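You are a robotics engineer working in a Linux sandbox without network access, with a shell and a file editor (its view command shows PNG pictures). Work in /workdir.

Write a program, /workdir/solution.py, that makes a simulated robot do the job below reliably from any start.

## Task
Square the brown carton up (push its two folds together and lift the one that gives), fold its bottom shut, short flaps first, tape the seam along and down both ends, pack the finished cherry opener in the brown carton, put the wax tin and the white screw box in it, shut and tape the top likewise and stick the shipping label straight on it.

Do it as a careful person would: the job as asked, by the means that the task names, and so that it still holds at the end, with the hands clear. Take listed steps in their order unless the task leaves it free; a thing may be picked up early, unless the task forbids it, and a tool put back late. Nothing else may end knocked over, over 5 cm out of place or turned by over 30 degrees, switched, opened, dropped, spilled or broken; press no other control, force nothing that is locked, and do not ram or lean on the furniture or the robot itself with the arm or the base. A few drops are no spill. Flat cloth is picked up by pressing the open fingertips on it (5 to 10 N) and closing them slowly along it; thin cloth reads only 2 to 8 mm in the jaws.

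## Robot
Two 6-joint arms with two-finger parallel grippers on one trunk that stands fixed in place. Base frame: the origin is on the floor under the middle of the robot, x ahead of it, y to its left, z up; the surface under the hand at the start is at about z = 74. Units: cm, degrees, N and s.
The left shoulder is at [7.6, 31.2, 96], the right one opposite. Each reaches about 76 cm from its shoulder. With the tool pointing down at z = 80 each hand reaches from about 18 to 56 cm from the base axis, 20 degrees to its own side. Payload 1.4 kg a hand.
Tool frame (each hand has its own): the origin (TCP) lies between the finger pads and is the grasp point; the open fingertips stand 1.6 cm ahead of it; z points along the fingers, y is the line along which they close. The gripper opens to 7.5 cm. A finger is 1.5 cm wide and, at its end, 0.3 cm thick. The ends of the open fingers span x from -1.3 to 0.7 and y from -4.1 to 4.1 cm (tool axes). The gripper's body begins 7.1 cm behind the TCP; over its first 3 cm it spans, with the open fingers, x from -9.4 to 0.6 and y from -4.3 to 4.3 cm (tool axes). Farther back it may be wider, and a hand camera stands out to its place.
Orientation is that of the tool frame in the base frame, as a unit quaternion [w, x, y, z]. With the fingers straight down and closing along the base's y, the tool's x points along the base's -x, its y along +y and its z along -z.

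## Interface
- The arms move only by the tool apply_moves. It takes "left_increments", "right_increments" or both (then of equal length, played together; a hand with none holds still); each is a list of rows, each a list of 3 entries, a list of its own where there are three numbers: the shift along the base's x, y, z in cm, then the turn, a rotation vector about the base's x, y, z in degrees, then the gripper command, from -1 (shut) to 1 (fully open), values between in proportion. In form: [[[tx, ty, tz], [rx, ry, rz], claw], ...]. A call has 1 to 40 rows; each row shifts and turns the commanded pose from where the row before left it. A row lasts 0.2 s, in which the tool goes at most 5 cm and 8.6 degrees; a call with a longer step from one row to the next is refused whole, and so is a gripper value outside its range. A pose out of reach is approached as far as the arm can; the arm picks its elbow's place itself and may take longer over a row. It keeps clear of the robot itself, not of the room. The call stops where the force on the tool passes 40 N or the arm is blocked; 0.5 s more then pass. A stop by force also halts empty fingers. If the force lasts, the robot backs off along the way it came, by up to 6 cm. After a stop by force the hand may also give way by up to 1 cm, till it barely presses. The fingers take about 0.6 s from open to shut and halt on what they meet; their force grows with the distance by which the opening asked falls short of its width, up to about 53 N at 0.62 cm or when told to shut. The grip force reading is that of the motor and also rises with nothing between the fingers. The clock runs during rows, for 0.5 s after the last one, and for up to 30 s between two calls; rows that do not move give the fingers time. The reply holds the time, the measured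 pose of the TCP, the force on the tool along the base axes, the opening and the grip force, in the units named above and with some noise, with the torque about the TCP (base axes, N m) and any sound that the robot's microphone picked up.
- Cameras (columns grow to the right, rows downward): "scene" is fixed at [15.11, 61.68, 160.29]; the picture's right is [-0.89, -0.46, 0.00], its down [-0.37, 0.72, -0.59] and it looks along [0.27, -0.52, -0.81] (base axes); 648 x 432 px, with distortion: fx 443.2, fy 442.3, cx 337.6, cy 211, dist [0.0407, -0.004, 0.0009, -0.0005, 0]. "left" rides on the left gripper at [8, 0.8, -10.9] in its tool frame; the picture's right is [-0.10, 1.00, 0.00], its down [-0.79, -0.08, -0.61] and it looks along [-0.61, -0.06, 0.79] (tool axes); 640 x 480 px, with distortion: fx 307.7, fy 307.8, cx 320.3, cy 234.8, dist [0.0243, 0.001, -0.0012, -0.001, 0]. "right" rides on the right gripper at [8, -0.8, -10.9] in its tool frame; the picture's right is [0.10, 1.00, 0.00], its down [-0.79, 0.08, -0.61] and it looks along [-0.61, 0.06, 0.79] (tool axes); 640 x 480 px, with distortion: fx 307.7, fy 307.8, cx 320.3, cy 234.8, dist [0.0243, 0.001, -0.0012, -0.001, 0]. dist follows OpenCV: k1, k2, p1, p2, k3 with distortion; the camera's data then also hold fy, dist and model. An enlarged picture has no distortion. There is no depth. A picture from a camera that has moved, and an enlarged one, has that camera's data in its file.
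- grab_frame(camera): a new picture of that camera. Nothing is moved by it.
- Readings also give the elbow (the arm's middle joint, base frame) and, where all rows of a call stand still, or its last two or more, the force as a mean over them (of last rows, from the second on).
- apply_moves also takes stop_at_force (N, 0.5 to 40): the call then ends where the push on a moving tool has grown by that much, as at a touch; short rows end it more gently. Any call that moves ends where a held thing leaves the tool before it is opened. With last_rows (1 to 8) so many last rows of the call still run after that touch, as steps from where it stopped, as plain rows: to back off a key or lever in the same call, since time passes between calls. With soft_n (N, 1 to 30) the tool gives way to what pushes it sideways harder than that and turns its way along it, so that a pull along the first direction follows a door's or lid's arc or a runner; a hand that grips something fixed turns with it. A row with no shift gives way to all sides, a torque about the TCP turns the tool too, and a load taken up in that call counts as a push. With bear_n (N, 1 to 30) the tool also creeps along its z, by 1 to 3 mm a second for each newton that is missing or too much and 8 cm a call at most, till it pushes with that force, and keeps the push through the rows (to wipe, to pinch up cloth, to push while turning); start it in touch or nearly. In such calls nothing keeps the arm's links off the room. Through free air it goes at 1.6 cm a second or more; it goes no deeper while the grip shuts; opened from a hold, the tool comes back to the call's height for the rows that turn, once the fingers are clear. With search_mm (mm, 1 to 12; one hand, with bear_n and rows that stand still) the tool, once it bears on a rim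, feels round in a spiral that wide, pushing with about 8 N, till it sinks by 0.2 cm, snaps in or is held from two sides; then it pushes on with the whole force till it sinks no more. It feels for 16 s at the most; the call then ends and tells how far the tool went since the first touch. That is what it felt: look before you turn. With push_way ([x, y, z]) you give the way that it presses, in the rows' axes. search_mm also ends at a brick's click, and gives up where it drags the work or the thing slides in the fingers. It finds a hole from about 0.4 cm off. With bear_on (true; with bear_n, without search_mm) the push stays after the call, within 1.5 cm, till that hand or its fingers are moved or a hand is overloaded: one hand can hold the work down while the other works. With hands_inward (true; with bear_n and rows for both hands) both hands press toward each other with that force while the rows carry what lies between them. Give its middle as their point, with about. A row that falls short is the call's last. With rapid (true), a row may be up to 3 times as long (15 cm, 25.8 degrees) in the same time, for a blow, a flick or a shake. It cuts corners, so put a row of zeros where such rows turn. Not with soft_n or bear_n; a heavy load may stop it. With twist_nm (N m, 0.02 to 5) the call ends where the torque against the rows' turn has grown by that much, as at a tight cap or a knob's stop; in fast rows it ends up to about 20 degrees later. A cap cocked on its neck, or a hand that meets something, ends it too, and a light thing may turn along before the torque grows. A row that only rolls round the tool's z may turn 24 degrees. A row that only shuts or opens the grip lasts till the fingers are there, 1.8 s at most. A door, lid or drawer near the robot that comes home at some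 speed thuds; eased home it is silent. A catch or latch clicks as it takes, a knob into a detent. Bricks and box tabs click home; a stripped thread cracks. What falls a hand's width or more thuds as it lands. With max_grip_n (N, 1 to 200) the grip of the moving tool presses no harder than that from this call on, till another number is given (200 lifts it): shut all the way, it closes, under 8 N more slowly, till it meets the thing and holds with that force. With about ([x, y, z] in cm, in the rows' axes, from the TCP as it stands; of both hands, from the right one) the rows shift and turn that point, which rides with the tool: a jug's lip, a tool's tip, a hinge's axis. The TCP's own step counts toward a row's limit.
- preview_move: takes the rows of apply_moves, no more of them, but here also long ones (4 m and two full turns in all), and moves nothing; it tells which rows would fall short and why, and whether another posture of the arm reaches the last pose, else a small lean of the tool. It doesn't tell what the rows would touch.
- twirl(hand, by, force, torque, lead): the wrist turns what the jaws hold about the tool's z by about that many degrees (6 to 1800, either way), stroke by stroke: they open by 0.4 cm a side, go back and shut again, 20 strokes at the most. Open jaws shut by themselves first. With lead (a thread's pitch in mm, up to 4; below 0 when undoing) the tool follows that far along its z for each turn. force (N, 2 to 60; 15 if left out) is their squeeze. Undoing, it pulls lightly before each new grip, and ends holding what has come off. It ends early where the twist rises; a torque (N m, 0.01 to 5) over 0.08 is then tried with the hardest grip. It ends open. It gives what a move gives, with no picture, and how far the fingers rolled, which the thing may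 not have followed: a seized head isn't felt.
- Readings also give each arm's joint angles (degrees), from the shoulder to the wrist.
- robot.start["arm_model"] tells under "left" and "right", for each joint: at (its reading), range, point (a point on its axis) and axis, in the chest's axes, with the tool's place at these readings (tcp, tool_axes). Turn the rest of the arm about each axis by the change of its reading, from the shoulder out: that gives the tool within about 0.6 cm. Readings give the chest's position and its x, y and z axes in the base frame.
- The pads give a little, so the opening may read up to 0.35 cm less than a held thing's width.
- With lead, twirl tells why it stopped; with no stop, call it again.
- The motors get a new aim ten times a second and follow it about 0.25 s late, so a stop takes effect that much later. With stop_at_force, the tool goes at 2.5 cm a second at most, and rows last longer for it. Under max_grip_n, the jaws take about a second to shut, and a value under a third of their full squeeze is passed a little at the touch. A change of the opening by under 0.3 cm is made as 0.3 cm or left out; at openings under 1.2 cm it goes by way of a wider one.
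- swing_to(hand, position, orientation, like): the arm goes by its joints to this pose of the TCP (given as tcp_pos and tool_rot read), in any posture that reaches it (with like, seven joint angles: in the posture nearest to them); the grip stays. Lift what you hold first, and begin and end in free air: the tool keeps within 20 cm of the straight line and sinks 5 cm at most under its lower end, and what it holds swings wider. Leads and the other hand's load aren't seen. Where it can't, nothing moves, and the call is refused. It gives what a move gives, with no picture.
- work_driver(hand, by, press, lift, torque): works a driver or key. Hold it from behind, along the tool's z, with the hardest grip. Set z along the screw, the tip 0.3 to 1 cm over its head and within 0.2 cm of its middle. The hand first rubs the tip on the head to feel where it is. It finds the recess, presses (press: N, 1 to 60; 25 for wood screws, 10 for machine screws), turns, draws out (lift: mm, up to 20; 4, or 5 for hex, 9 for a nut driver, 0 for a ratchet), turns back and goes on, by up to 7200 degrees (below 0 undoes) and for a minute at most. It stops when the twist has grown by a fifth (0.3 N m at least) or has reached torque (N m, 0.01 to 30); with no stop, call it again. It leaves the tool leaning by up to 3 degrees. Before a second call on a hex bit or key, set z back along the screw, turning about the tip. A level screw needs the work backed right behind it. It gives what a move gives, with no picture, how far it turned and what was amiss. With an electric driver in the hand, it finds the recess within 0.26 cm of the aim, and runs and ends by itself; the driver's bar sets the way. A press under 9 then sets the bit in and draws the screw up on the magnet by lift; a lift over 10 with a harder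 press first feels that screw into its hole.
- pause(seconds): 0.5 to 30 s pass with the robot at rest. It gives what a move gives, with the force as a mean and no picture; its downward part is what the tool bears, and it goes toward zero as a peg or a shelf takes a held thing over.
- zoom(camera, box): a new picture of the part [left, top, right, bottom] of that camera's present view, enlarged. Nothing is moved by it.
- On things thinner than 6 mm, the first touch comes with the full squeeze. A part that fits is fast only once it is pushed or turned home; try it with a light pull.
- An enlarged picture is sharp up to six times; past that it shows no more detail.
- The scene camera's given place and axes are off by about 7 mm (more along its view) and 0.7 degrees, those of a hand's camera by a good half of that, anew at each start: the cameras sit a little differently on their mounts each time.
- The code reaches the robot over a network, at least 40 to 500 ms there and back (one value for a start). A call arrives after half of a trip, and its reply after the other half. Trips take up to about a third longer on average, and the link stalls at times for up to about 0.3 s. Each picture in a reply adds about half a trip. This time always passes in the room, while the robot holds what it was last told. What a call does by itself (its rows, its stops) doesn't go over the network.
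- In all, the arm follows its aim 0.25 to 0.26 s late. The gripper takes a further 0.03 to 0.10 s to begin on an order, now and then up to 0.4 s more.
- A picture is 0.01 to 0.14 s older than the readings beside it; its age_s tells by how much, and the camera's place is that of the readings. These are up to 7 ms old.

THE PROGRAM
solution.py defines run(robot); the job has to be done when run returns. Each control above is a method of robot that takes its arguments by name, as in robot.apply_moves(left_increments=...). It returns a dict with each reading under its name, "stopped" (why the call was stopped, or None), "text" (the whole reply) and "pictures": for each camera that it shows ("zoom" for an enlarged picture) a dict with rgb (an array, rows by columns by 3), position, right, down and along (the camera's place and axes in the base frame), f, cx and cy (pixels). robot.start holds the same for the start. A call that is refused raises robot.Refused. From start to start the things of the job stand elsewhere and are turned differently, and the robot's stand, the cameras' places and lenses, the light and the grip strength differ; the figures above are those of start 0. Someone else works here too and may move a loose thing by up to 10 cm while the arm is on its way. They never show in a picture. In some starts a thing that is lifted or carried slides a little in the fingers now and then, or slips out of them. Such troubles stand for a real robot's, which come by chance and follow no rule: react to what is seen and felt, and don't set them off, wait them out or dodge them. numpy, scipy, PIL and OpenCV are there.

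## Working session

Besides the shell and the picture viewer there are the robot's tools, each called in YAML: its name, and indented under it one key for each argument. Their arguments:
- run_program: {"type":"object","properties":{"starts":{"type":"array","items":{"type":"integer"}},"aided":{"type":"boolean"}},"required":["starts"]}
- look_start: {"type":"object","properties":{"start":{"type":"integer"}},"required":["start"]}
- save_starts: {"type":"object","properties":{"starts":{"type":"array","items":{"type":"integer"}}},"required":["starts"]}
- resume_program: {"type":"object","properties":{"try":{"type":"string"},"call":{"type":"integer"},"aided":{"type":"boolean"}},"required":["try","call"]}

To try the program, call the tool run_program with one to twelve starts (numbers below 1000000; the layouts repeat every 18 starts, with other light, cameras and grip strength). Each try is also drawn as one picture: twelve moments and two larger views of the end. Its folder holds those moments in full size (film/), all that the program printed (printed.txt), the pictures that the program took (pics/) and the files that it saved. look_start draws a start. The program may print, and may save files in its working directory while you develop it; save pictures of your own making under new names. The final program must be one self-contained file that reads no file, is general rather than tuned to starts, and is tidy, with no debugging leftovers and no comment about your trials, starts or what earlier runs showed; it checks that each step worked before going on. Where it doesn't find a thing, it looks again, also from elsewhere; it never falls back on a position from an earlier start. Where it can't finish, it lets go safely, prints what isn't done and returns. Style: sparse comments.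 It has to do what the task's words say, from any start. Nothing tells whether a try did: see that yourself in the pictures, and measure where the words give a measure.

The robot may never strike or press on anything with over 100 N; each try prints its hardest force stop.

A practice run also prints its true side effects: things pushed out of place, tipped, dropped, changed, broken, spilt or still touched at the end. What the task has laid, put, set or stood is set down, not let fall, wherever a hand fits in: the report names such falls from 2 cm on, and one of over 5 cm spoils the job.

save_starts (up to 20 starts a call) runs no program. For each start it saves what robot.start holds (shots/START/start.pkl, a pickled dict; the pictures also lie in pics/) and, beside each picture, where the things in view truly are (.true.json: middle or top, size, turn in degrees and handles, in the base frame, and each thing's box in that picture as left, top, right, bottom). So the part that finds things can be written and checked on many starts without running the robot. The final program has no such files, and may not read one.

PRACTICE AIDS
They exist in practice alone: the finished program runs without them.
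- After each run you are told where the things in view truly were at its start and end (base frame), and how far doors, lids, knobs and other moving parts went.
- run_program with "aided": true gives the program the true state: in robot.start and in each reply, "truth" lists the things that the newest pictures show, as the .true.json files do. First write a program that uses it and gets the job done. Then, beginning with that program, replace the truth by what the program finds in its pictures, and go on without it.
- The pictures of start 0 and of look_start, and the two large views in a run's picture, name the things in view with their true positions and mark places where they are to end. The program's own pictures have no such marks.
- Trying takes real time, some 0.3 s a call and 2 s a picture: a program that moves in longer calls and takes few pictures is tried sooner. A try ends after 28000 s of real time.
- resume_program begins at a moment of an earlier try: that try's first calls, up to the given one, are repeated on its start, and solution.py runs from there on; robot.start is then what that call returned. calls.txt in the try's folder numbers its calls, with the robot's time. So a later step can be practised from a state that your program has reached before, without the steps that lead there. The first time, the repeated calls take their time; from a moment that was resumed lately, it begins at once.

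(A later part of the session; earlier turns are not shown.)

```bash
cd /workdir && cat src/60_carton.py
```

```text
# ---------------------------------------------------------------- the carton

WORK_SPOT = vec(37, 0)
RISE = {1: HIGH / 2 + FLAP, 0: LYING, -1: HIGH / 2 + BOARD}  # by quarter turns: bottom up, lying, upright
SHEAR, FLAPS, LONG_FLAPS, SHORT_FLAPS = 3, [4, 5, 6, 7], [4, 6], [5, 7]
FORK = 2.0  # with one fingertip on the table, this opening sets the other level with the raised fold


def lean(arm, pitch, inward, camera=1):
    """A hand set by its fingertips, leaning in from its own side, the camera outside (1) or inside (-1)."""
    return ry(pitch) @ rz(-arm.side * inward) @ ry(90) @ rz(90 * arm.side * camera) @ BY_TIP


def lower_fold(shear, x):
    return at(x, (LONG + WIDE * sincos(shear)[1]) / 2)


def edge_points(solids):
    ends = np.vstack([corners([solid])[solid.edges] for solid in solids])
    points = np.linspace(ends[:, 0], ends[:, 1], 7).reshape(-1, 3)
    return points[np.unique(np.round(points / 1.5), axis=0, return_index=True)[1]]


class Carton(Eyes):
    """Shapes and turns the carton. Its state: x, y, yaw, shear, and the four flaps of the end in work."""

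    def __init__(self, robot):
        super().__init__(robot)
        self.state, self.turns, self.sealed, self.packed, self.doubted = None, 0, False, {}, None

    def look_round(self):
        self.state = np.r_[self.survey(), FLAT, np.zeros(4)]

    def shape(self, shear, flaps):
        return carton_solids(shear, *(([90] * 4, flaps) if self.sealed else (flaps, [0] * 4)))

    def standing(self, state, turns):
        return placed(on_table(state) @ at(z=RISE[turns]) @ ry(90 * turns), self.shape(state[SHEAR], state[FLAPS]))

    def note_carton(self, part=slice(0), value=0):
        self.state[part] = value
        self.room["carton"] = self.standing(self.state, self.turns)
        for name, pose in self.packed.items():
            self.room["carton"] += placed(on_table(self.state) @ pose, KINDS[name].bulk)

    @property
    def mouth(self):
        """The middle of the upper end, at the long flaps' hinges."""
        return on_table(self.state) @ at(z=RISE[self.turns] + HIGH / 2)

    def long_flap(self, side):
        return 5 + side * self.turns

    def flap_angle(self, views, solids, flap, expected):
        """The angle at which a flap's rim lies best on the edges of brown patches."""
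        own, end, length = solids[3 * (flap - 4) + 1 + self.sealed], 2 * self.sealed - 1, (LONG, WIDE)[flap % 2]
        rim = np.vstack([vec(FLAP, np.linspace(0.8, length - 0.8, 20)), vec(*grid(np.linspace(3, 7.6, 6), (0.15, length - 0.15)))])
        angles = np.arange(-6, 103, 3)
        rim, face = (apply(own.frame @ ry(end * (expected - angles)), vec(end * p[:, 0], p[:, 1], 0))
                     for p in (rim, np.clip(rim, 0.8, (FLAP - 0.7, length - 0.8))))
        total, count = 0, 0
        for view in views:
            uv, eye = view.project(rim), pos(view.pose)
            seen = view.sees(rim) & (norm(rim - eye, axis=2) > 15)
            seen &= ~np.any([behind(rim, eye, solid) for solid in solids if solid is not own], 0)
            total += (seen * sample(view.edges(), uv) * sample(brown(*view.tones()), view.project(face))).sum(1)
            count += seen.sum(1)
        shut = 0.6 * (angles == 90) * (expected > 75)  # a shut flap shows hardly any rim
        score = np.maximum(total / np.maximum(count, 12), shut) + 0.1 * ramp(np.abs(angles - expected), 16, 8)
        weight = ramp(score - score.max(), -0.15, 0) * (np.abs(angles - angles[score.argmax()]) < 10)
        return weight @ angles / weight.sum()

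    def fit_carton(self, views, state, turns, flaps=(), shear=2, reaches=(36, 24, 14, 8, 5, 4)):
        """The state that fits the views best, and the match. Each camera may wobble a little."""
        cameras = [view.pose for view in views]
        inside = [block((-7.5, 7.5), (-14, 14), (1, HIGH))] if turns else []

        def model(x):
            for view, camera, wobble in zip(views, cameras, x[8:].reshape(-1, 3)):
                view.pose = camera @ at(z=-30) @ turn(wobble) @ at(z=30)
            return {brown: self.standing(x, turns) + placed(on_table(x), inside)}

        wobbles = np.tile((0.25, 0.25, 0.4), len(views))
        spread = np.r_[3, 3, 8, shear, np.ones(4), wobbles]
        x, match = fit(views, model, np.r_[state, 0 * wobbles], spread, reaches)
        if len(flaps):
            x[flaps] = [self.flap_angle(views, model(x)[brown], flap, x[flap]) for flap in flaps]
            x, match = fit(views, model, np.r_[x[:8], 0 * wobbles], spread, reaches[1:])
        model(np.r_[state, 0 * wobbles])
        return x[:8], match

    def see_carton(self, flaps=(), shears=(), tipped=False, glances=()):
        """Measure the carton and the flaps named, and return the views. It may have other shears, or have tipped."""
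        eyes = [arm for arm in self.arms if not arm.load] * 2
        sides = [turns for turns in RISE if tipped and turns != self.turns and (self.sealed or turns >= 0)]
        guesses = [(np.r_[self.state[:3] + shift, shear, self.state[FLAPS]], turns)
                   for shift in sorted(vec(*grid([0, -8, 8], [0, -8, 8], [0, -30, 30])), key=norm)
                   for turns in (self.turns, *sides) for shear in (self.state[SHEAR], *shears)]
        for span, count, least in (((32, 46), len(guesses) // 3, 0.72), ((40, 55), len(guesses), 0.58)):
            views = [self.look(arm, corners(self.room["carton"]), span, vec(x, 0.6 * arm.side, 0.9), 30, ("carton",))
                     for arm, x in zip(eyes, (0, -0.45))] + list(glances)
            best = (0,)
            for k, (state, turns) in enumerate(guesses[:count]):
                if best[0] < 0.75:
                    state, match = self.fit_carton(views, state, turns, flaps, 15 if shears else 1 if self.sealed else 4)
                    best = max(best, (match - 0.05 * (turns != self.turns) - 0.02 * (k > 0), state, turns), key=lambda b: b[0])
            if best[0] > least:
                _, self.state, self.turns = best
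                self.note_carton()
                return views
        raise Trouble("the carton was not found")

    def confirm_carton(self):
        """A last glance from where the hands hover. A doubt that a full look has laid to rest is not raised again."""
        views = [self.snap(arm) for arm in self.arms if not arm.load]
        state, match = self.fit_carton(views, self.state, self.turns, reaches=(30, 16, 10, 7))
        doubted, self.doubted = self.doubted, None
        if (match < 0.4 or norm(state[:2] - self.state[:2]) > 2.3) and (doubted is None or norm(doubted - self.state[:2]) > 1):
            self.doubted = self.state[:2].copy()
            raise Trouble("the carton is not where it was")

    def gap(self, points, skip=("carton",)):
        """The least gap between each stack of points and what stands on or over the table."""
        solids = [PLATFORM] + [s for name, parts in self.room.items() if name not in ("top", *skip) for s in parts]
        return np.min([distance(points, solid).min(-1) for solid in solids], 0)

    def footing(self, spots):
        """By how much the standing carton would keep within the table's near edge at each spot."""
        return apply(inv(self.place["table"]), spots)[..., 0] + TABLE_HALF[0] - LYING

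    def fold_pose(self, arm, frame, shear, gap=0, fork=FORK):
        """The left fingertips on the lower fold, which is the frame's origin; the right ones on the fold that rises."""
        if arm is self.left:
            slant = np.interp(shear, (20, 95, 120), (22, 35, 58))
            return frame @ at(0, 0.3 + gap, 0.15 + 0.7 * ramp(shear, 25, 50)) @ rx(-slant) @ DOWN @ BY_TIP
        s, c = sincos(shear)
        fold = frame @ at(0, -LONG - WIDE * c - gap, BOARD + WIDE * s - (0 if fork else 0.7))
        return fold @ rx(np.interp(shear, (12, 110), (21, 50)) if fork else 5) @ DOWN @ BY_TIP @ at(y=-fork / 2 - 0.3)

    def rate_folds(self, frames, shears, fork=FORK):
        return np.min([self.rate(arm, self.fold_pose(arm, frames[:, None], vec(*shears), 0.9, fork), 1.5,
                                 skip=("carton", "arms", "top"), width=width) for arm, width in zip(self.arms, (0, fork))], (0, 2))

    def along_folds(self, spots, shears, fork=FORK):
        """How well the hands can work the folds at each spot, and where along them; near their ends a finger may slip off."""
        xs = vec(-5, -4, -2.5, 0, 2.5, 4, 5)
        merits = np.array([self.rate_folds(spots @ lower_fold(shears[0], x), shears, fork) - 0.3 * (x / 5) ** 4 for x in xs])
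        return merits.max(0), xs[merits.argmax(0)]

    def pinch(self, frames, shear, force, press=0, gap=0):
        s, c = sincos(shear)
        push = unit(vec(0, LONG + WIDE * c, -WIDE * s)) * vec(force)
        self.move(self.left.way(self.fold_pose(self.left, frames, shear, gap), vec(0, -push[..., 1], -press)),
                  self.right.way(self.fold_pose(self.right, frames, shear, gap, self.right.width),
                                 push - vec(0, 0, press * ramp(shear, 10, 4))), step=0.8)

    def take_folds(self, shear, fork, x):
        """Set the fingertips against both folds; returns the lower fold's frame."""
        frame = on_table(self.state) @ lower_fold(shear, x)
        for arm, width in zip(self.arms, (0, fork)):
            self.travel(arm, at(z=7) @ self.fold_pose(arm, frame, shear, 0.9, fork), width)
        self.confirm_carton()
        self.pinch(frame, shear, 0, 3, 0.9)
        if max((arm.pose - arm.goal)[2, 3] for arm in self.arms) > 0.9:
            raise Trouble("a fingertip came down on something")
        self.pinch(frame @ at(y=0.9), shear, vec(0, 7), 3)
        return frame @ at(y=0.9)

    def leave_folds(self, frame, shear, x):
        self.note_carton(slice(4), (*pos(frame @ inv(lower_fold(shear, x)))[:2], yaw(frame), shear))
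        self.move(*[arm.way(at(0, arm.side, [1, 3]) @ arm.goal) for arm in self.arms])

    def square_up(self):
        shears = FLAT, 30, 60, 88
        self.see_carton(shears=shears)
        if self.state[SHEAR] < 7:
            self.slide_flat()
        if self.state[SHEAR] < 81:
            self.bend_walls(FLAT if self.state[SHEAR] < 7 else self.state[SHEAR])
            self.see_carton(shears=shears)
        if self.state[SHEAR] < 81:
            raise Trouble("the carton is not square")

    def slide_flat(self):
        """Bring the flat carton to where there is room to raise it."""
        spots = on_table(np.c_[self.state[:3], grid(np.arange(29, 44), self.state[1] + np.arange(-10, 11), np.arange(-8, 9, 4))])
        x = self.along_folds(spots[:1], [FLAT], 0)[1][0]
        sweep = edge_points(sum((placed(at(0, y, LYING), carton_solids(shear)) for y, shear in ((0, FLAT), (-4, FLAT), (WIDE / 2, 90))), []))
        merit = np.min([self.along_folds(spots, (FLAT, 30, 60))[0], self.rate_folds(spots @ lower_fold(FLAT, x), [FLAT], 0) + 0.3,
                        self.gap(apply(spots, sweep)) / 2, self.footing(pos(spots))], 0)
        k = np.argmax(merit - (norm(pos(spots)[:, :2] - (WORK_SPOT[0], self.state[1]), axis=1) + np.abs(yaw(spots))) / 50)
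        if merit[0] < merit[k] - 0.2:
            first, last = self.take_folds(FLAT, 0, x), spots[k] @ lower_fold(FLAT, x)
            self.pinch(at(z=[0.7, 0.7, 0, 0]) @ [first, last, last, last], FLAT, vec(7, 7, 7, 0))
            self.leave_folds(last, FLAT, x)
            self.see_carton(shears=[30])

    def bend_walls(self, shear):
        """Push the two folds together, lift the one that gives, and bend the walls past square, since they spring back."""
        x = self.along_folds(on_table(self.state)[None], (shear, 30, 60))[1][0]
        frame = self.take_folds(shear, FORK, x)
        squeeze = (10, 20, 35, 60, 130), (20, 14, 9, 7, 5)
        angles = np.linspace(shear, max(shear, 45), 14)
        self.pinch(frame, angles, np.interp(angles, *squeeze), 2 * ramp(angles, 35, 15))
        if not -4.5 < norm(pos(self.left.pose - self.right.pose)) - norm(pos(self.left.goal - self.right.goal)) < 2.2:
            self.pinch(frame, angles[::-1], 6)
            raise Trouble("the folds did not give")

        shifts = np.arange(-14.0, 1)
        merit = np.minimum(self.rate_folds(at(y=shifts) @ frame, [130]), self.rate_folds(at(0, shifts, 3) @ frame, [86]))
        shift = shifts[np.argmax(merit - np.abs(frame[1, 3] - LONG / 2 + shifts - WORK_SPOT[1]) / 25)]
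        angles = np.linspace(angles[-1], 127, 20)
        frames = at(y=shift * ramp(angles, angles[0], 108)) @ frame
        self.pinch(frames, angles, np.interp(angles, *squeeze))
        self.pause(7)
        self.pinch(frames[-1], vec(116, 106, 96, 86), vec(4, 3, 2, 0))
        self.leave_folds(frames[-1], 88, x)

    def best_spot(self, near, turns):
        """The nearest spot that leaves room round the square carton."""
        shifts = vec(*grid(np.arange(-8, 9, 0.5), np.arange(-4, 5)), 0)
        spots, points = vec(*near[:2], 0) + shifts, edge_points(self.standing(np.r_[0, 0, 0, 90, self.state[FLAPS]], turns))
        room = np.minimum(self.gap(points + spots[:, None]), 2 * self.footing(spots))
        return spots[np.argmax(np.minimum(room, 3) - 0.1 * norm(shifts, axis=1))]

    def centre_carton(self, within=2.5):
        self.slide_carton(self.best_spot(WORK_SPOT, self.turns), within)

    def slide_carton(self, spot, within):
        if norm(spot[:2] - self.state[:2]) > within or abs(self.state[2]) > 2.5 * within:
            self.carry(spot, self.turns)

    def turning_spots(self, near, turns):
        """Where the next quarter turn is best begun and ended."""
        best = (-9,)
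        for spot in [near] + sorted(vec(*grid([34, 37, 40], [-6, -3, 0, 3])), key=lambda p: norm(p - WORK_SPOT)):
            if best[0] < 0.55:
                ends = self.best_spot(spot, self.turns), self.best_spot(spot, turns)
                best = max(best, (self.plan_carry(*ends, turns)[0], ends), key=lambda b: b[0])
        return best[1]

    def turn_carton(self, turns):
        self.see_carton(tipped=True)
        while self.turns != turns:
            wanted = self.turns + np.sign(turns - self.turns)
            start, end = self.turning_spots(self.state, wanted)
            if self.plan_carry(self.state[:3], end, wanted)[0] < 0.4:
                self.slide_carton(start, 1)
            self.carry(end, wanted)
            if self.turns != wanted:
                raise Trouble("the carton did not turn over")

    def turn_upright(self):
        self.sealed = True
        self.note_carton(FLAPS, 0)
        self.turn_carton(-1)

    def plan_carry(self, start, end, turns):
        """How well both open hands can take the carton from spot to spot with at most a quarter turn, and their ways."""
        turning = turns - self.turns
        shares = vec(0, 0, 0.25, 0.5, 0.75, 1, 1)
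        tilts, points = ry(90 * (self.turns + turning * shares)), edge_points(self.shape(90, self.state[FLAPS]))
        lift = vec(0, 2, 2, 2, 2, 2, 0) * abs(turning)
        path = on_table((start + np.outer(shares, end - start)).T) @ at(z=lift - apply(tilts, points)[..., 2].min(1)) @ tilts
        shifts = np.arange(-6, 6.1, 0.5)[:, None]
        gaps = np.minimum(self.gap(apply(at(shifts * (lift > 0)) @ path, points)), 2.5)
        shifts = shifts[(gaps - 0.1 * np.abs(shifts)).argmax(0), 0]
        path = at(shifts) @ path @ inv(tilts[3]) @ at(z=2.5 if turning else 1)

        path = path[[0, 0, 0, 1, 2, 3, 4, 5, 6, 6, 6]]
        apart, squeeze = np.r_[2, np.zeros(9), 2], np.r_[0, 0, np.ones(7), 0, 0]
        pitch, inward, camera = grid(np.arange(50, 101, 5), (50, 56, 63, 72), (-1, 1))
        rating, ways = gaps.max(0).min() / 1.5, []
        for arm in self.arms:
            options = path @ at(y=arm.side * (LONG / 2 + 0.6 + apart)) @ lean(arm, pitch, inward + 2 * camera, camera)[:, None]
            push = squeeze[:, None] * (0.7 * EZ - 8 * arm.side * path[:, :3, 1])
            own, k = self.best(arm, options, push=push, skip=("carton", "arms"), width=OPEN)
            rating, ways = min(rating, own), ways + [(arm, options[k], push)]
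        return rating, ways

    def carry(self, spot, turns):
        rating, ways = self.plan_carry(self.state[:3], spot, turns)
        if rating < -0.3:
            raise Trouble("there is no room to take hold of the carton")
        for arm, poses, _ in ways:
            self.travel(arm, poses[0], OPEN)
        self.confirm_carton()
        self.settle(*self.arms, within=0.3)
        self.move(*[arm.way(poses, push) for arm, poses, push in ways], step=1.0, spin=4)
        self.turns, tipped = turns, turns != self.turns
        self.note_carton(slice(3), spot)
        self.see_carton(tipped=tipped)

    def fold_short_flaps(self):
        """Both at once, and far past level, since they spring back."""
        self.see_carton(SHORT_FLAPS)
        self.centre_carton()
        angles = np.r_[-15:165:10, 166]
        s, c = sincos(angles)
        ways = []
        for arm in self.arms:
            tips = at(0, arm.side * (LONG / 2 - 6 * s + 0.5 * c), 6 * c + 0.5 * s - 0.3)
            ways.append(self.mouth @ tips @ lean(arm, 85, np.interp(angles, (0, 60, 100, 135, 180), (50, 40, 30, 15, -3))))
            self.travel(arm, ways[-1][0], 0)
        self.confirm_carton()
        self.move(*[arm.way(way, along(self.mouth, vec(0, -2 * arm.side * c, -2 * s))) for arm, way in zip(self.arms, ways)], step=1.3)
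        self.pause(6)
        self.move(*[arm.way(way[angles > 30][::-1]) for arm, way in zip(self.arms, ways)])
        self.note_carton(SHORT_FLAPS, 92)
        self.move(*[arm.way(at(0, 4 * arm.side, 2) @ arm.goal) for arm in self.arms])
        self.see_carton(SHORT_FLAPS)
        if self.state[SHORT_FLAPS].min() < 82:
            raise Trouble("a short flap stands up")

    def fold_long_flaps(self):
        self.see_carton(LONG_FLAPS)
        for side in (1, -1):
            flap = self.long_flap(side)
            if self.state[flap] < 42:
                self.centre_carton()
                self.crease(side, max(self.state[flap], 0))
                self.see_carton([flap])
            if self.state[flap] < 42:
                raise Trouble("a long flap stands up")

    def crease(self, side, angle):
        """Fold the near (-1) or far (1) long flap with one hand, while the other props the opposite wall."""
        (arm, prop), hinge = self.arms[::-side], self.mouth @ at(side * LYING)

        def on_flap(angle, gap=0.3):
            (s, c), radius = sincos(angle), np.interp(angle, (45, 90), (6.4, 5.2))
            return hinge @ at(side * (gap * c - radius * s), 0, radius * c + gap * s), along(hinge, vec(-side * c, 0, -s))

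        tips, normals = on_flap(np.r_[angle, np.linspace(angle, 90, 7), 90], np.r_[4.3, [0.3] * 7, 7])
        overhang, slant = grid(np.arange(0, 41, 5), np.arange(25, 46, 5))
        hands, cost = lean(arm, 90 - side * overhang, slant), (np.abs(overhang - 30) + np.abs(slant - 35)) / 60
        push = normals * np.c_[[0, 6, *[10] * 6, 0]]
        hand = hands[self.choose(arm, tips @ hands[:, None], cost, push=push, skip=("carton", "arms"), width=0)]
        hold = self.prop_poses(prop, -side, push * (-1, -1, 0), arm.aimed_balls(tips @ hand, push))
        self.travel(prop, hold[0], 0)
        self.travel(arm, tips[0] @ hand, 0)
        self.confirm_carton()
        self.settle(*self.arms, within=0.3)

        def press(angle, force):
            tip, normal = on_flap(angle)
            self.move(arm.way(tip @ hand, force * normal), prop.way(hold[1], force * normal * (-1, -1, 0)), step=0.9)
            x, _, z = apply(inv(hinge) @ arm.pose, TIP)
            return np.degrees(np.arctan2(-side * x, z)) + 3

        force, angle = 6, press(angle, 2.5)
        for _ in range(24):  # the crease gives all at once, so push no harder than it takes to keep it going
            last, angle = angle, press(min(angle + 12, 90), force)
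            force = min(force + min(0.08 * (10 - angle + last), 0.7), 13)
            if angle > 75:
                press(90, 9)
                self.pause(10)
                break
        self.move(arm.way(on_flap(min(angle, 90), 7)[0] @ hand), prop.way(hold[0]))
        self.note_carton(self.long_flap(side), 0.62 * min(angle, 84))

    def prop_poses(self, arm, side, push, balls):
        """Before and on the near or far wall, clear of the other arm's balls at each push."""
        pitch, slant, roll = grid(np.arange(30, 111, 10), np.arange(15, 76, 10), np.arange(0, 181, 30))
        spots = self.mouth @ at(side * (LYING + vec(2.5, 0.5)), 0, -1.5)
        options = spots @ (lean(arm, pitch, slant) @ at(*TIP) @ rz(-arm.side * roll) @ BY_TIP)[:, None]
        apart = ball_gap(*arm.aimed_balls(options[:, 1:], push), *balls).min(1)
        return options[self.choose(arm, options, np.maximum(0.5 - apart, 0), push=-8 * side * EX, skip=("arms",), width=0, touch=("carton",), room=1)]
```

```bash
cd /workdir && cat src/70_hands.py src/75_tape.py
```

```text
# ---------------------------------------------------------------- carrying

ROLL_BALLS = vec(*sincos(np.arange(0, 360, 60)), 0, 0) * 3.2 + (-10.6, 5.95, GUN_RISE, 2.9)
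GUN_BALLS = np.vstack([(0, 0, 1.4, 1.4), (0, 0, 4.4, 1.4), (-3, 2.5, GUN_RISE, 2.9), vec([-18, -21, -24, -28], HANDLE_Y, GUN_RISE, 1.7), ROLL_BALLS])
OPENER_BALLS = np.vstack([vec(*(OPENER_SIDE * (1, s) - 0.95 * unit(OPENER_SIDE ** 3 * (1, 8 * s))).T, 0.95, 0.95) for s in (1, 0, -1)])

# For each thing: the widths where it is held, the grip, its weight, the centre of that, and balls that cover it.
Heft = namedtuple("Heft", "widths grip weight centre balls")
HEFTS = {
    "gun": Heft([2.2, 3.7], 200, 4.0, vec(-12, 4.5, 2.6), GUN_BALLS),
    "opener": Heft([3.7], 200, 3.5, vec(-3, 0, 1.2), OPENER_BALLS),
    "tin": Heft([5.0], 20, 0.4, EZ, vec(*sincos(np.arange(0, 360, 60)), 0, 0) * 1.5 + (0, 0, 1.1, 1.1)),
    "label": Heft([0], 200, 0, LABEL_RISE * EZ, vec(*grid((-2, 1.5, 4.7), (-2.8, 2.8)), LABEL_RISE, 1)),
    "box": Heft([4.0, 6.4], 15, 0.3, EZ, vec(*grid((-1.8, 0, 1.8), (-1, 1)), 1, 1)),
}
APPROACH, REACH_IN = at(z=[-6, 0]), at(z=[-7, 0])


class Hands(Carton):
    """Picks things up, hands them over and sets them down."""

    def grasp(self, arm, name):
        heft = HEFTS[name]
        self.settle(arm)
        self.grip(arm, 0, heft.grip)
        if not heft.widths[0] - 0.6 < arm.opening < heft.widths[-1] + 0.6:
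            raise Trouble(f"the {name} is not between the fingers")

    def hold(self, arm, name, grip):
        arm.load = Load(name, inv(grip), *HEFTS[name][2:])
        self.room.pop(name, None)

    def lose(self, arm):
        """Note the spot under the hand as the first to search."""
        name, arm.load = arm.load.name, None
        if name != "label":
            self.place[name] = at(*(pos(arm.pose) - self.middle(name))[:2]) @ self.place[name]

    def take(self, reply):
        super().take(reply)
        for arm in self.arms:
            if self.has_lost(arm):
                raise Slipped(f"the {arm.load.name} slipped")

    @staticmethod
    def has_lost(arm):
        return arm.load and arm.opening < HEFTS[arm.load.name].widths[0] - 0.8

    def rate_grips(self, arm, name, poses, width=OPEN):
        ways = poses[..., None, :, :] @ APPROACH
        return merit_of(self.rate(arm, ways, 1.5, skip=("arms", name), width=width, touch=("top",)).min(-1))

    def pick(self, arm, name, grips, cost, width):
        """Take a thing by the best of some grips, which are poses in its frame."""
        steady = False
        for tries in range(5):
            ways = (self.place[name] @ grips)[:, None] @ APPROACH
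            near = (norm(pos(ways[:, 0] - arm.goal), axis=1) < 2) & (norm(rotvec(ways[:, 0] @ inv(arm.goal)), axis=1) < 12)
            k = self.choose(arm, ways, cost - 0.3 * near, width=width, skip=("arms",), touch=("top", name), room=1.5)
            if tries and near[k]:
                break
            self.travel(arm, ways[k], width)
            last = self.middle(name)
            if not self.locate(name, [self.snap(arm)], last, 18) and not steady:
                self.find(name, arm)
                steady = norm(self.middle(name) - last) < 1.5
        else:
            raise Trouble(f"the {name} does not keep its place")
        self.move(arm.way(ways[k, 1] @ at(z=[-6, -3.5])))
        self.settle(arm)
        self.move(arm.way(ways[k, 1]), step=1)
        self.grasp(arm, name)
        self.hold(arm, name, grips[k])
        self.shift(arm, 4 * EZ, step=0.7)

    def let_go(self, arm, width):
        name, pose = arm.load.name, arm.pose @ arm.load.pose
        arm.load = None
        self.move(arm.way(arm.goal), step=0.5)
        arm.relax()
        self.grip(arm, width)
        self.note(name, on_table((*pos(pose)[:2], yaw(pose))))

    def put(self, arm, places, cost=0):
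        """Set the load down on the table, at the best of some places."""
        ways = at(z=[4, 1, -0.2]) @ places[:, None] @ inv(arm.load.pose)
        way = ways[self.choose(arm, ways, cost, skip=("arms",), touch=("top",), room=1.5)]
        self.travel(arm, way)
        self.settle(arm)
        self.move(arm.way(way), step=0.7)
        self.let_go(arm, min(arm.opening + 2.5, OPEN))
        self.move(arm.way(arm.goal @ APPROACH[0]))
        arm.idle = True

    def see_load(self, arm, views):
        """Measure how the load lies in the hand."""
        load, hand = arm.load, arm.pose
        for view in views:
            self.orient(view, show_load=True)
        looks = KINDS[load.name].looks
        if load.name == "gun":
            from_above = all((inv(hand @ load.pose) @ view.pose)[2, 3] > 12 for view in views)
            looks = {blue: [HANDLE] + [HUB] * from_above, orange: [ROLL, LEADER, ROLLER]}

        def pose(x):
            return at(*x[:3]) @ turn(x[3:]) @ load.pose

        def model(x):
            return {colour: placed(hand @ pose(x), parts) for colour, parts in looks.items()}

        best = 0.33
        for slide, swing in zip(*grid((0, -3, 3), (0, -15, 15, -35, 35))):
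            if best < 0.45:
                x, match = fit(views, model, vec(slide, 0, 0, 0, swing, 0), (1, 0.5, 0.7, 1.5, 6, 2), (40, 24, 14, 8, 5, 4))
                match -= 0.1 * bool(slide or swing)
                if match > best:
                    best, arm.load = match, load._replace(pose=pose(x))
        if arm.load is load:
            raise Slipped(f"the {load.name} was not seen in the hand")

    def meeting(self, giver, grip, places):
        """The best of some places for the other hand to take the load by a grip: its merit, the grip and the place."""
        taker = self.other(giver)
        self.hold(taker, giver.load.name, grip)
        ways = [(arm, places[:, None] @ inv(arm.load.pose) @ REACH_IN) for arm in self.arms]
        rating = np.min([self.rate(arm, way, 4, skip=("arms",)) for arm, way in ways], (0, 2))
        good = np.argsort(rating)[-200:]
        postures = [(arm, arm.solve(way[good, 1])[0]) for arm, way in ways]
        (left, radii), (right, _) = (arm.balls(q, 6) for arm, q in postures)
        apart = [ball_gap(a[:, :FOREARM_END], radii[:FOREARM_END], b, radii) / 3 for a, b in ((left, right), (right, left))]
        merit = np.min([rating[good], *apart], 0) - sum(norm(q - arm.q, axis=1) for arm, q in postures) / 2000
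        taker.load = None
        return merit.max(), grip, places[good[merit.argmax()]]

    def hand_over(self, giver, places, grips):
        taker, name = self.other(giver), giver.load.name
        _, grip, place = max((self.meeting(giver, grip, places) for grip in grips), key=lambda option: option[0])
        self.travel(giver, place @ inv(giver.load.pose))
        self.travel(taker, place @ grip @ REACH_IN[0], 6)
        self.see_load(giver, [self.snap(taker)])
        self.move(taker.way(giver.pose @ giver.load.pose @ grip @ REACH_IN), step=1.5)
        self.grasp(taker, name)
        if min(abs(taker.opening - width) for width in HEFTS[name].widths) > 0.45:
            raise Trouble("the fingers shut on those of the other hand")
        self.hold(taker, name, grip)
        giver.load = None
        self.move(giver.way(giver.goal), taker.way(taker.goal), step=0.7, batch=3)
        self.grip(giver, 6)
        self.move(giver.way(giver.goal @ REACH_IN[0]), step=1.5)
        giver.idle = True


# ---------------------------------------------------------------- taping

def handle_grips(x, side, tilt=0, spin=0):
    return at(x, HANDLE_Y, GUN_RISE) @ rx(side) @ ry(tilt) @ rz(spin)


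def room_between(a, b):
    """The gap between two hands that hold the handle by these grips and open; none if their wrists would twist too far."""
    wide, shut = hand_balls(6), hand_balls(2.2)
    gaps = [ball_gap(apply(a, one[:, :3]), one[:, 3], apply(b, other[:, :3]), other[:, 3])
            for one, other in ((wide, shut), (shut, wide), (shut, shut))]
    alike = (a * b).sum(-2)
    return np.where((alike[..., 0] > -0.85) | (alike[..., 2] < -0.4), np.min(gaps, 0), -9)


def passing_grips():
    """Grips for handing the gun over; and for each hand, how many passes lead from them to a usual one."""
    grips, hand = handle_grips(*grid((-18.8, -22.5, -26.6), np.arange(0, 360, 90), (0, 40, 90), (0, 180))), hand_balls(6)
    grips = grips[ball_gap(apply(grips, hand[:, :3]), hand[:, 3], ROLL_BALLS[:, :3], ROLL_BALLS[:, 3]) > 1]
    grips = np.array([*GUN_GRIPS.values(), *grips[(grips[:, 0, 2] < 0.9) | (grips[:, 0, 3] < -26)]])
    fits, passes = room_between(grips[:, None], grips) > 1.1, np.full((2, len(grips)), 9)
    passes[[1, 0, 1], [0, 1, 2]] = 0
    for _ in range(3):
        passes = np.minimum(passes, np.where(fits, passes[::-1, None] + 1, 9).min(2))
    return grips, passes


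# The gun goes from the table to the right hand, to the left hand, and the other way round to the right hand again.
ON_TABLE, LIFTED, FOR_LEFT, FOR_RIGHT, AWRY = range(5)
GUN_GRIPS = {LIFTED: at(z=-0.6) @ handle_grips(-22, 180, 0, 180), FOR_LEFT: handle_grips(-26.6, 0), FOR_RIGHT: handle_grips(-18.8, 180)}

# Stations of one strip, up an end wall and along the seam: outward from the middle, and upward from the hinges.
STRIP = np.vstack([vec(LONG / 2 + BOARD, [-5.3, -3.1, -0.9]), vec([11.6, 8.9, 6.2, 3.5, 0.8, -2], BOARD / 2)])
ON_WALL, HELD_BY_TAPE = 3, 6
ROLLER_RADIUS, ROLLER_FORCE = 1.2, 5.5
HANGING = ry(90) @ at(z=-GUN_RISE)


class Tape(Hands):
    """Tapes a seam in two overlapping strips: each hand does its own end, while the other holds the flaps down."""

    def __init__(self, robot):
        super().__init__(robot)
        self.gun_home, self.gun_in_use, self.bare = HERE, False, {}

    @property
    def gun_stage(self):
        for stage, arm in zip(GUN_GRIPS, (self.right, self.left, self.right)):
            if arm.load and norm(pos(arm.load.pose @ GUN_GRIPS[stage])) < 3 and norm(rotvec(arm.load.pose @ GUN_GRIPS[stage])) < 45:
                return stage
        return AWRY if self.left.load or self.right.load else ON_TABLE

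    @staticmethod
    def lifting_grips():
        ahead, up, tilt = grid((0, 0.5, 1, 1.5, 2), (0, 0.5, 1, 1.4), np.arange(0, 25, 3))
        return at(ahead, 0, up) @ GUN_GRIPS[LIFTED] @ ry(tilt), np.abs(ahead - 0.5) / 20 + up / 3 + tilt / 60

    def next_grips(self, giver, grips):
        """The grips that the other hand may take the gun by, and what each costs after each of the giver's."""
        others, passes = passing_grips()
        return others, passes[int(giver is self.left)] + 6 * np.maximum(1.1 - room_between(grips[..., None, :, :], others), 0)

    def lift_gun(self):
        """With the right hand in the usual way if that can be done, else with either hand in a way that lets it pass the gun on."""
        x, side, askew, tilt, spin = grid((-21, -22.5, -24), np.arange(0, 360, 90), (0, -12, 12), np.arange(-30, 41, 10), (0, 180))
        odd, cost = handle_grips(x, side + askew, tilt, spin) @ at(z=-0.3), 2.5 + np.abs(askew) / 30 + np.abs(tilt) / 80 - (x + 22.5) / 8
        options = [(self.right, *self.lifting_grips(), 4.8)] + [(arm, odd, cost + self.next_grips(arm, odd)[1].min(1) / 2, 5.8) for arm in self.arms]
        merits = [(self.rate_grips(arm, "gun", self.place["gun"] @ grips, width) - cost).max() for arm, grips, cost, width in options]
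        arm, *how = options[np.argmax(merits)]
        self.pick(arm, "gun", *how)

    def gun_places(self):
        """Where the gun may be put back, and what each place costs."""
        x, y, spin = grid((0, 1, 2), (-1, 0, 1, 3), (0, -12, 12))
        return at(x, y) @ self.gun_home @ at(*GUN_MIDDLE) @ rz(spin) @ at(*-GUN_MIDDLE), norm(vec(x, y, spin / 5), axis=1) / 5

    def grip_for(self, stage):
        """The grip for a stage; the right hand's first one must let it lay the gun back."""
        if stage != LIFTED:
            return GUN_GRIPS[stage]
        (grips, cost), (places, far) = self.lifting_grips(), self.gun_places()
        return grips[np.argmax((self.rate_grips(self.right, "gun", places @ grips[:, None], 4.8) - far).max(1) - cost)]

    def bring_gun(self, stage):
        for _ in range(9):
            if self.gun_stage == stage:
                return
            giver, then = self.left if self.left.load else self.right, self.gun_stage + np.sign(stage - self.gun_stage)
            if self.gun_stage == ON_TABLE:
                self.lift_gun()
            elif self.gun_stage == AWRY:
                grips, cost = self.next_grips(giver, inv(giver.load.pose))
                self.hand_over(giver, self.meeting_places((18, -10, 104, 0, -15, 0), (36, 10, 124, 360, 90, 360)), grips[cost < cost.min() + 0.5])
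            elif then == ON_TABLE:
                self.put(giver, *self.gun_places())
            else:
                self.hand_over(giver, self.meeting_places((14, 0, 110, -8, -15, 90), (30, 6, 124, 24, 95, 90)), [self.grip_for(then)])
        raise Trouble("the tape gun could not be brought into the right grip")

    def meeting_places(self, low, high):
        x, y, z, swing, pitch, roll = self.random.uniform(low, high, (4000, 6)).T
        return at(x, y, z) @ rz(swing) @ ry(pitch) @ rx(roll) @ inv(handle_grips(-23, 0))

    def hold(self, arm, name, grip):
        if name == "gun" and not self.gun_in_use:
            self.gun_home, self.gun_in_use = self.place[name] if self.gun_astray() else self.gun_home, True
        super().hold(arm, name, grip)

    def gun_astray(self):
        moved = inv(self.gun_home) @ self.place["gun"]
        return norm(apply(moved, GUN_MIDDLE) - GUN_MIDDLE) > 4.3 or norm(rotvec(moved)) > 24

    def see_tape(self):
        """Note which stations of the two strips are no more orange than the card beside them."""
        ends = [self.look(arm, apply(self.mouth, vec([-7, 7, 0, 0], arm.side * vec(15, 15, 15, -3), [0, 0, -7, 0])), (24, 36),
                          vec(-0.1, arm.side, 0.9), 25, ("carton",)) for arm in self.arms]
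        views = self.see_carton(LONG_FLAPS, glances=ends)
        for arm, end in zip(self.arms, ends):
            points = apply(self.mouth, vec(np.c_[[-1, 1, -5, 5]], arm.side * STRIP[:, 0], np.maximum(STRIP[:, 1], -4.8)))
            votes = 0
            for view in views:
                tone, seen = shown([view], lambda red, yellow, bright: red + yellow, points)
                seen[:, :ON_WALL] *= view is end
                votes += (seen[:2] * seen[2:] * np.clip(tone[:2] - tone[2:] - 0.12, -0.12, 0.3)).sum(0)
            self.bare[arm.name] = (votes < 0) | (self.state[LONG_FLAPS].min() < 75)

    def make_room_to_tape(self):
        spots = np.c_[self.state[:3], grid(np.arange(31, 43), np.arange(-4, 7, 2), (0, 5))]
        moved = on_table(spots) @ inv(on_table(self.state))
        merit = np.minimum(self.gap(apply(moved, edge_points(self.room["carton"]))) / 2, self.footing(spots.T) / 1.5).clip(max=1)
        for arm, stage in zip(self.arms, (FOR_LEFT, FOR_RIGHT)):
            way = self.gun_poses(arm, 0, *STRIP.T, np.arange(len(STRIP)) < ON_WALL, 1) @ GUN_GRIPS[stage]
            way = np.concatenate([way, at(z=11) @ way[-1:], at(z=-3) @ way[::3]])
            merit = np.minimum(merit, self.rate(arm, moved[:, None] @ way, skip=("arms", "carton")).min(1))
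        for k in np.argsort(norm(spots.T - (*WORK_SPOT, 0), axis=1) / 50 - merit):
            if merit[0] > min(merit[k] - 0.2, 0.6):
                return
            if self.plan_carry(self.state[:3], spots[:, k], self.turns)[0] > 0.2:
                return self.carry(spots[:, k], self.turns)

    def tape_seam(self):
        if self.gun_stage == ON_TABLE:
            if "gun" not in self.room:
                self.find("gun", self.right)
            self.see_tape()
            self.make_room_to_tape()
        for arm, stage in zip(self.arms, (FOR_LEFT, FOR_RIGHT)):
            if self.bare[arm.name][:-1].any():
                self.bring_gun(stage)
                self.lay_strip(arm)
        if self.gun_astray():
            self.bring_gun(FOR_LEFT)
        self.bring_gun(ON_TABLE)
        self.find("gun", self.right)
        self.see_tape()
        if self.gun_astray():
            raise Trouble("the tape gun is not back in its place")
        if any(bare[:-1].any() for bare in self.bare.values()):
            raise Trouble("the seam is not taped all along")
        self.gun_in_use = False

    def gun_poses(self, arm, aside, out, up, on_wall, gap):
        """The gun with its roller over points of the carton; on_wall is 1 on the end wall and 0 on top."""
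        spots = vec(aside, out, up) + vec(0, on_wall, np.logical_not(on_wall)) * (vec(gap) + ROLLER_RADIUS)
        tilt = np.where(on_wall, -4, 10 - 3 * np.asarray(gap))
        return self.mouth @ at(spots[..., 0]) @ rz(90 - 90 * arm.side) @ at(0, *spots.T[1:]) @ rx(tilt) @ HANGING

    def roller_way(self, arm, aside, out, up, on_wall, gap=0, force=0, drag=0):
        push = along(self.mouth, -vec(0, arm.side * np.maximum(on_wall, drag), np.logical_not(on_wall)) * vec(force))
        return arm.way(self.gun_poses(arm, aside, out, up, on_wall, gap) @ inv(arm.load.pose), push, apply(arm.load.pose, GUN_RISE * EZ))

    def holder_poses(self, arm, out, up):
        return self.mouth @ at(0, arm.side * np.asarray(out), up) @ lean(arm, 90, 38)

    def rips(self, *ways):
        """Follow ways with the roller; whether tape was heard to come off the roll."""
        self.heard = ""
        for way in ways:
            self.move(way, step=0.7)
        return "rip" in self.heard

    def lay_strip(self, arm):
        holder, bare = self.other(arm), self.bare[arm.name]
        self.travel(arm, self.gun_poses(arm, 0, 18, 4, 1, 0) @ inv(arm.load.pose))
        self.see_carton(LONG_FLAPS)
        roll = corners(placed(arm.pose @ arm.load.pose, [ROLL]))
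        self.see_load(arm, [self.look(holder, roll, (22, 36), vec(x * arm.side, holder.side, 0.3), 20, ("carton",)) for x in (0.15, 0.7)])
        self.travel(holder, self.holder_poses(holder, 4, 8), 6.2)
        self.settle(holder)
        self.move(holder.way(self.holder_poses(holder, 4, [4, 2, 0.3]), np.outer([1, 8, 16], -EZ)), step=0.8)

        aside = 0
        self.move(self.roller_way(arm, aside, STRIP[0, 0], [3, STRIP[0, 1]], 1, 1.5))
        self.settle(arm)
        for k, station in enumerate(STRIP):
            on_wall = int(k < ON_WALL)
            first = station if k == 0 else vec(14, station[1]) if k == ON_WALL else STRIP[k - 1]
            if k == ON_WALL:
                self.move(self.roller_way(arm, aside, [STRIP[0, 0]] * 2 + [14], [-0.5, 2.4, 0], [1, 1, 0], [0, 0.2, 1.2]), step=0.7)
                self.settle(arm)
            if k == HELD_BY_TAPE:
                self.move(holder.way(self.holder_poses(holder, [4, 19], [4, 5])))
                self.note_carton(FLAPS, 90)
            land = [self.roller_way(arm, aside, *first, on_wall, 0, [0, ROLLER_FORCE])] * (k in (0, ON_WALL))
            if not self.rips(*land, self.roller_way(arm, aside, *station, on_wall, 0, ROLLER_FORCE, 0.1)) and bare[k]:
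                aside = self.seek_seam(arm, aside, first, station, on_wall)
            bare[k] = False
        self.bare[holder.name][-2:] = False
        self.move(self.roller_way(arm, aside, *STRIP[-1], 0, [0, 11]), step=1.2)
        holder.idle = True

    def seek_seam(self, arm, aside, first, last, on_wall):
        """Roll a stretch again, farther and farther to each side, till the tape takes."""
        stretch = np.array([last, last, first, first, first, last]).T
        for offset in aside + vec(1, -1, 2, -2) * (-1 if aside > 0 else 1):
            if self.rips(self.roller_way(arm, offset, *stretch, on_wall, vec(0, 1, 1, 0, 0, 0), vec(0, 0, 0, 0, 1, 1) * (ROLLER_FORCE + 1))):
                return offset
        return aside
```

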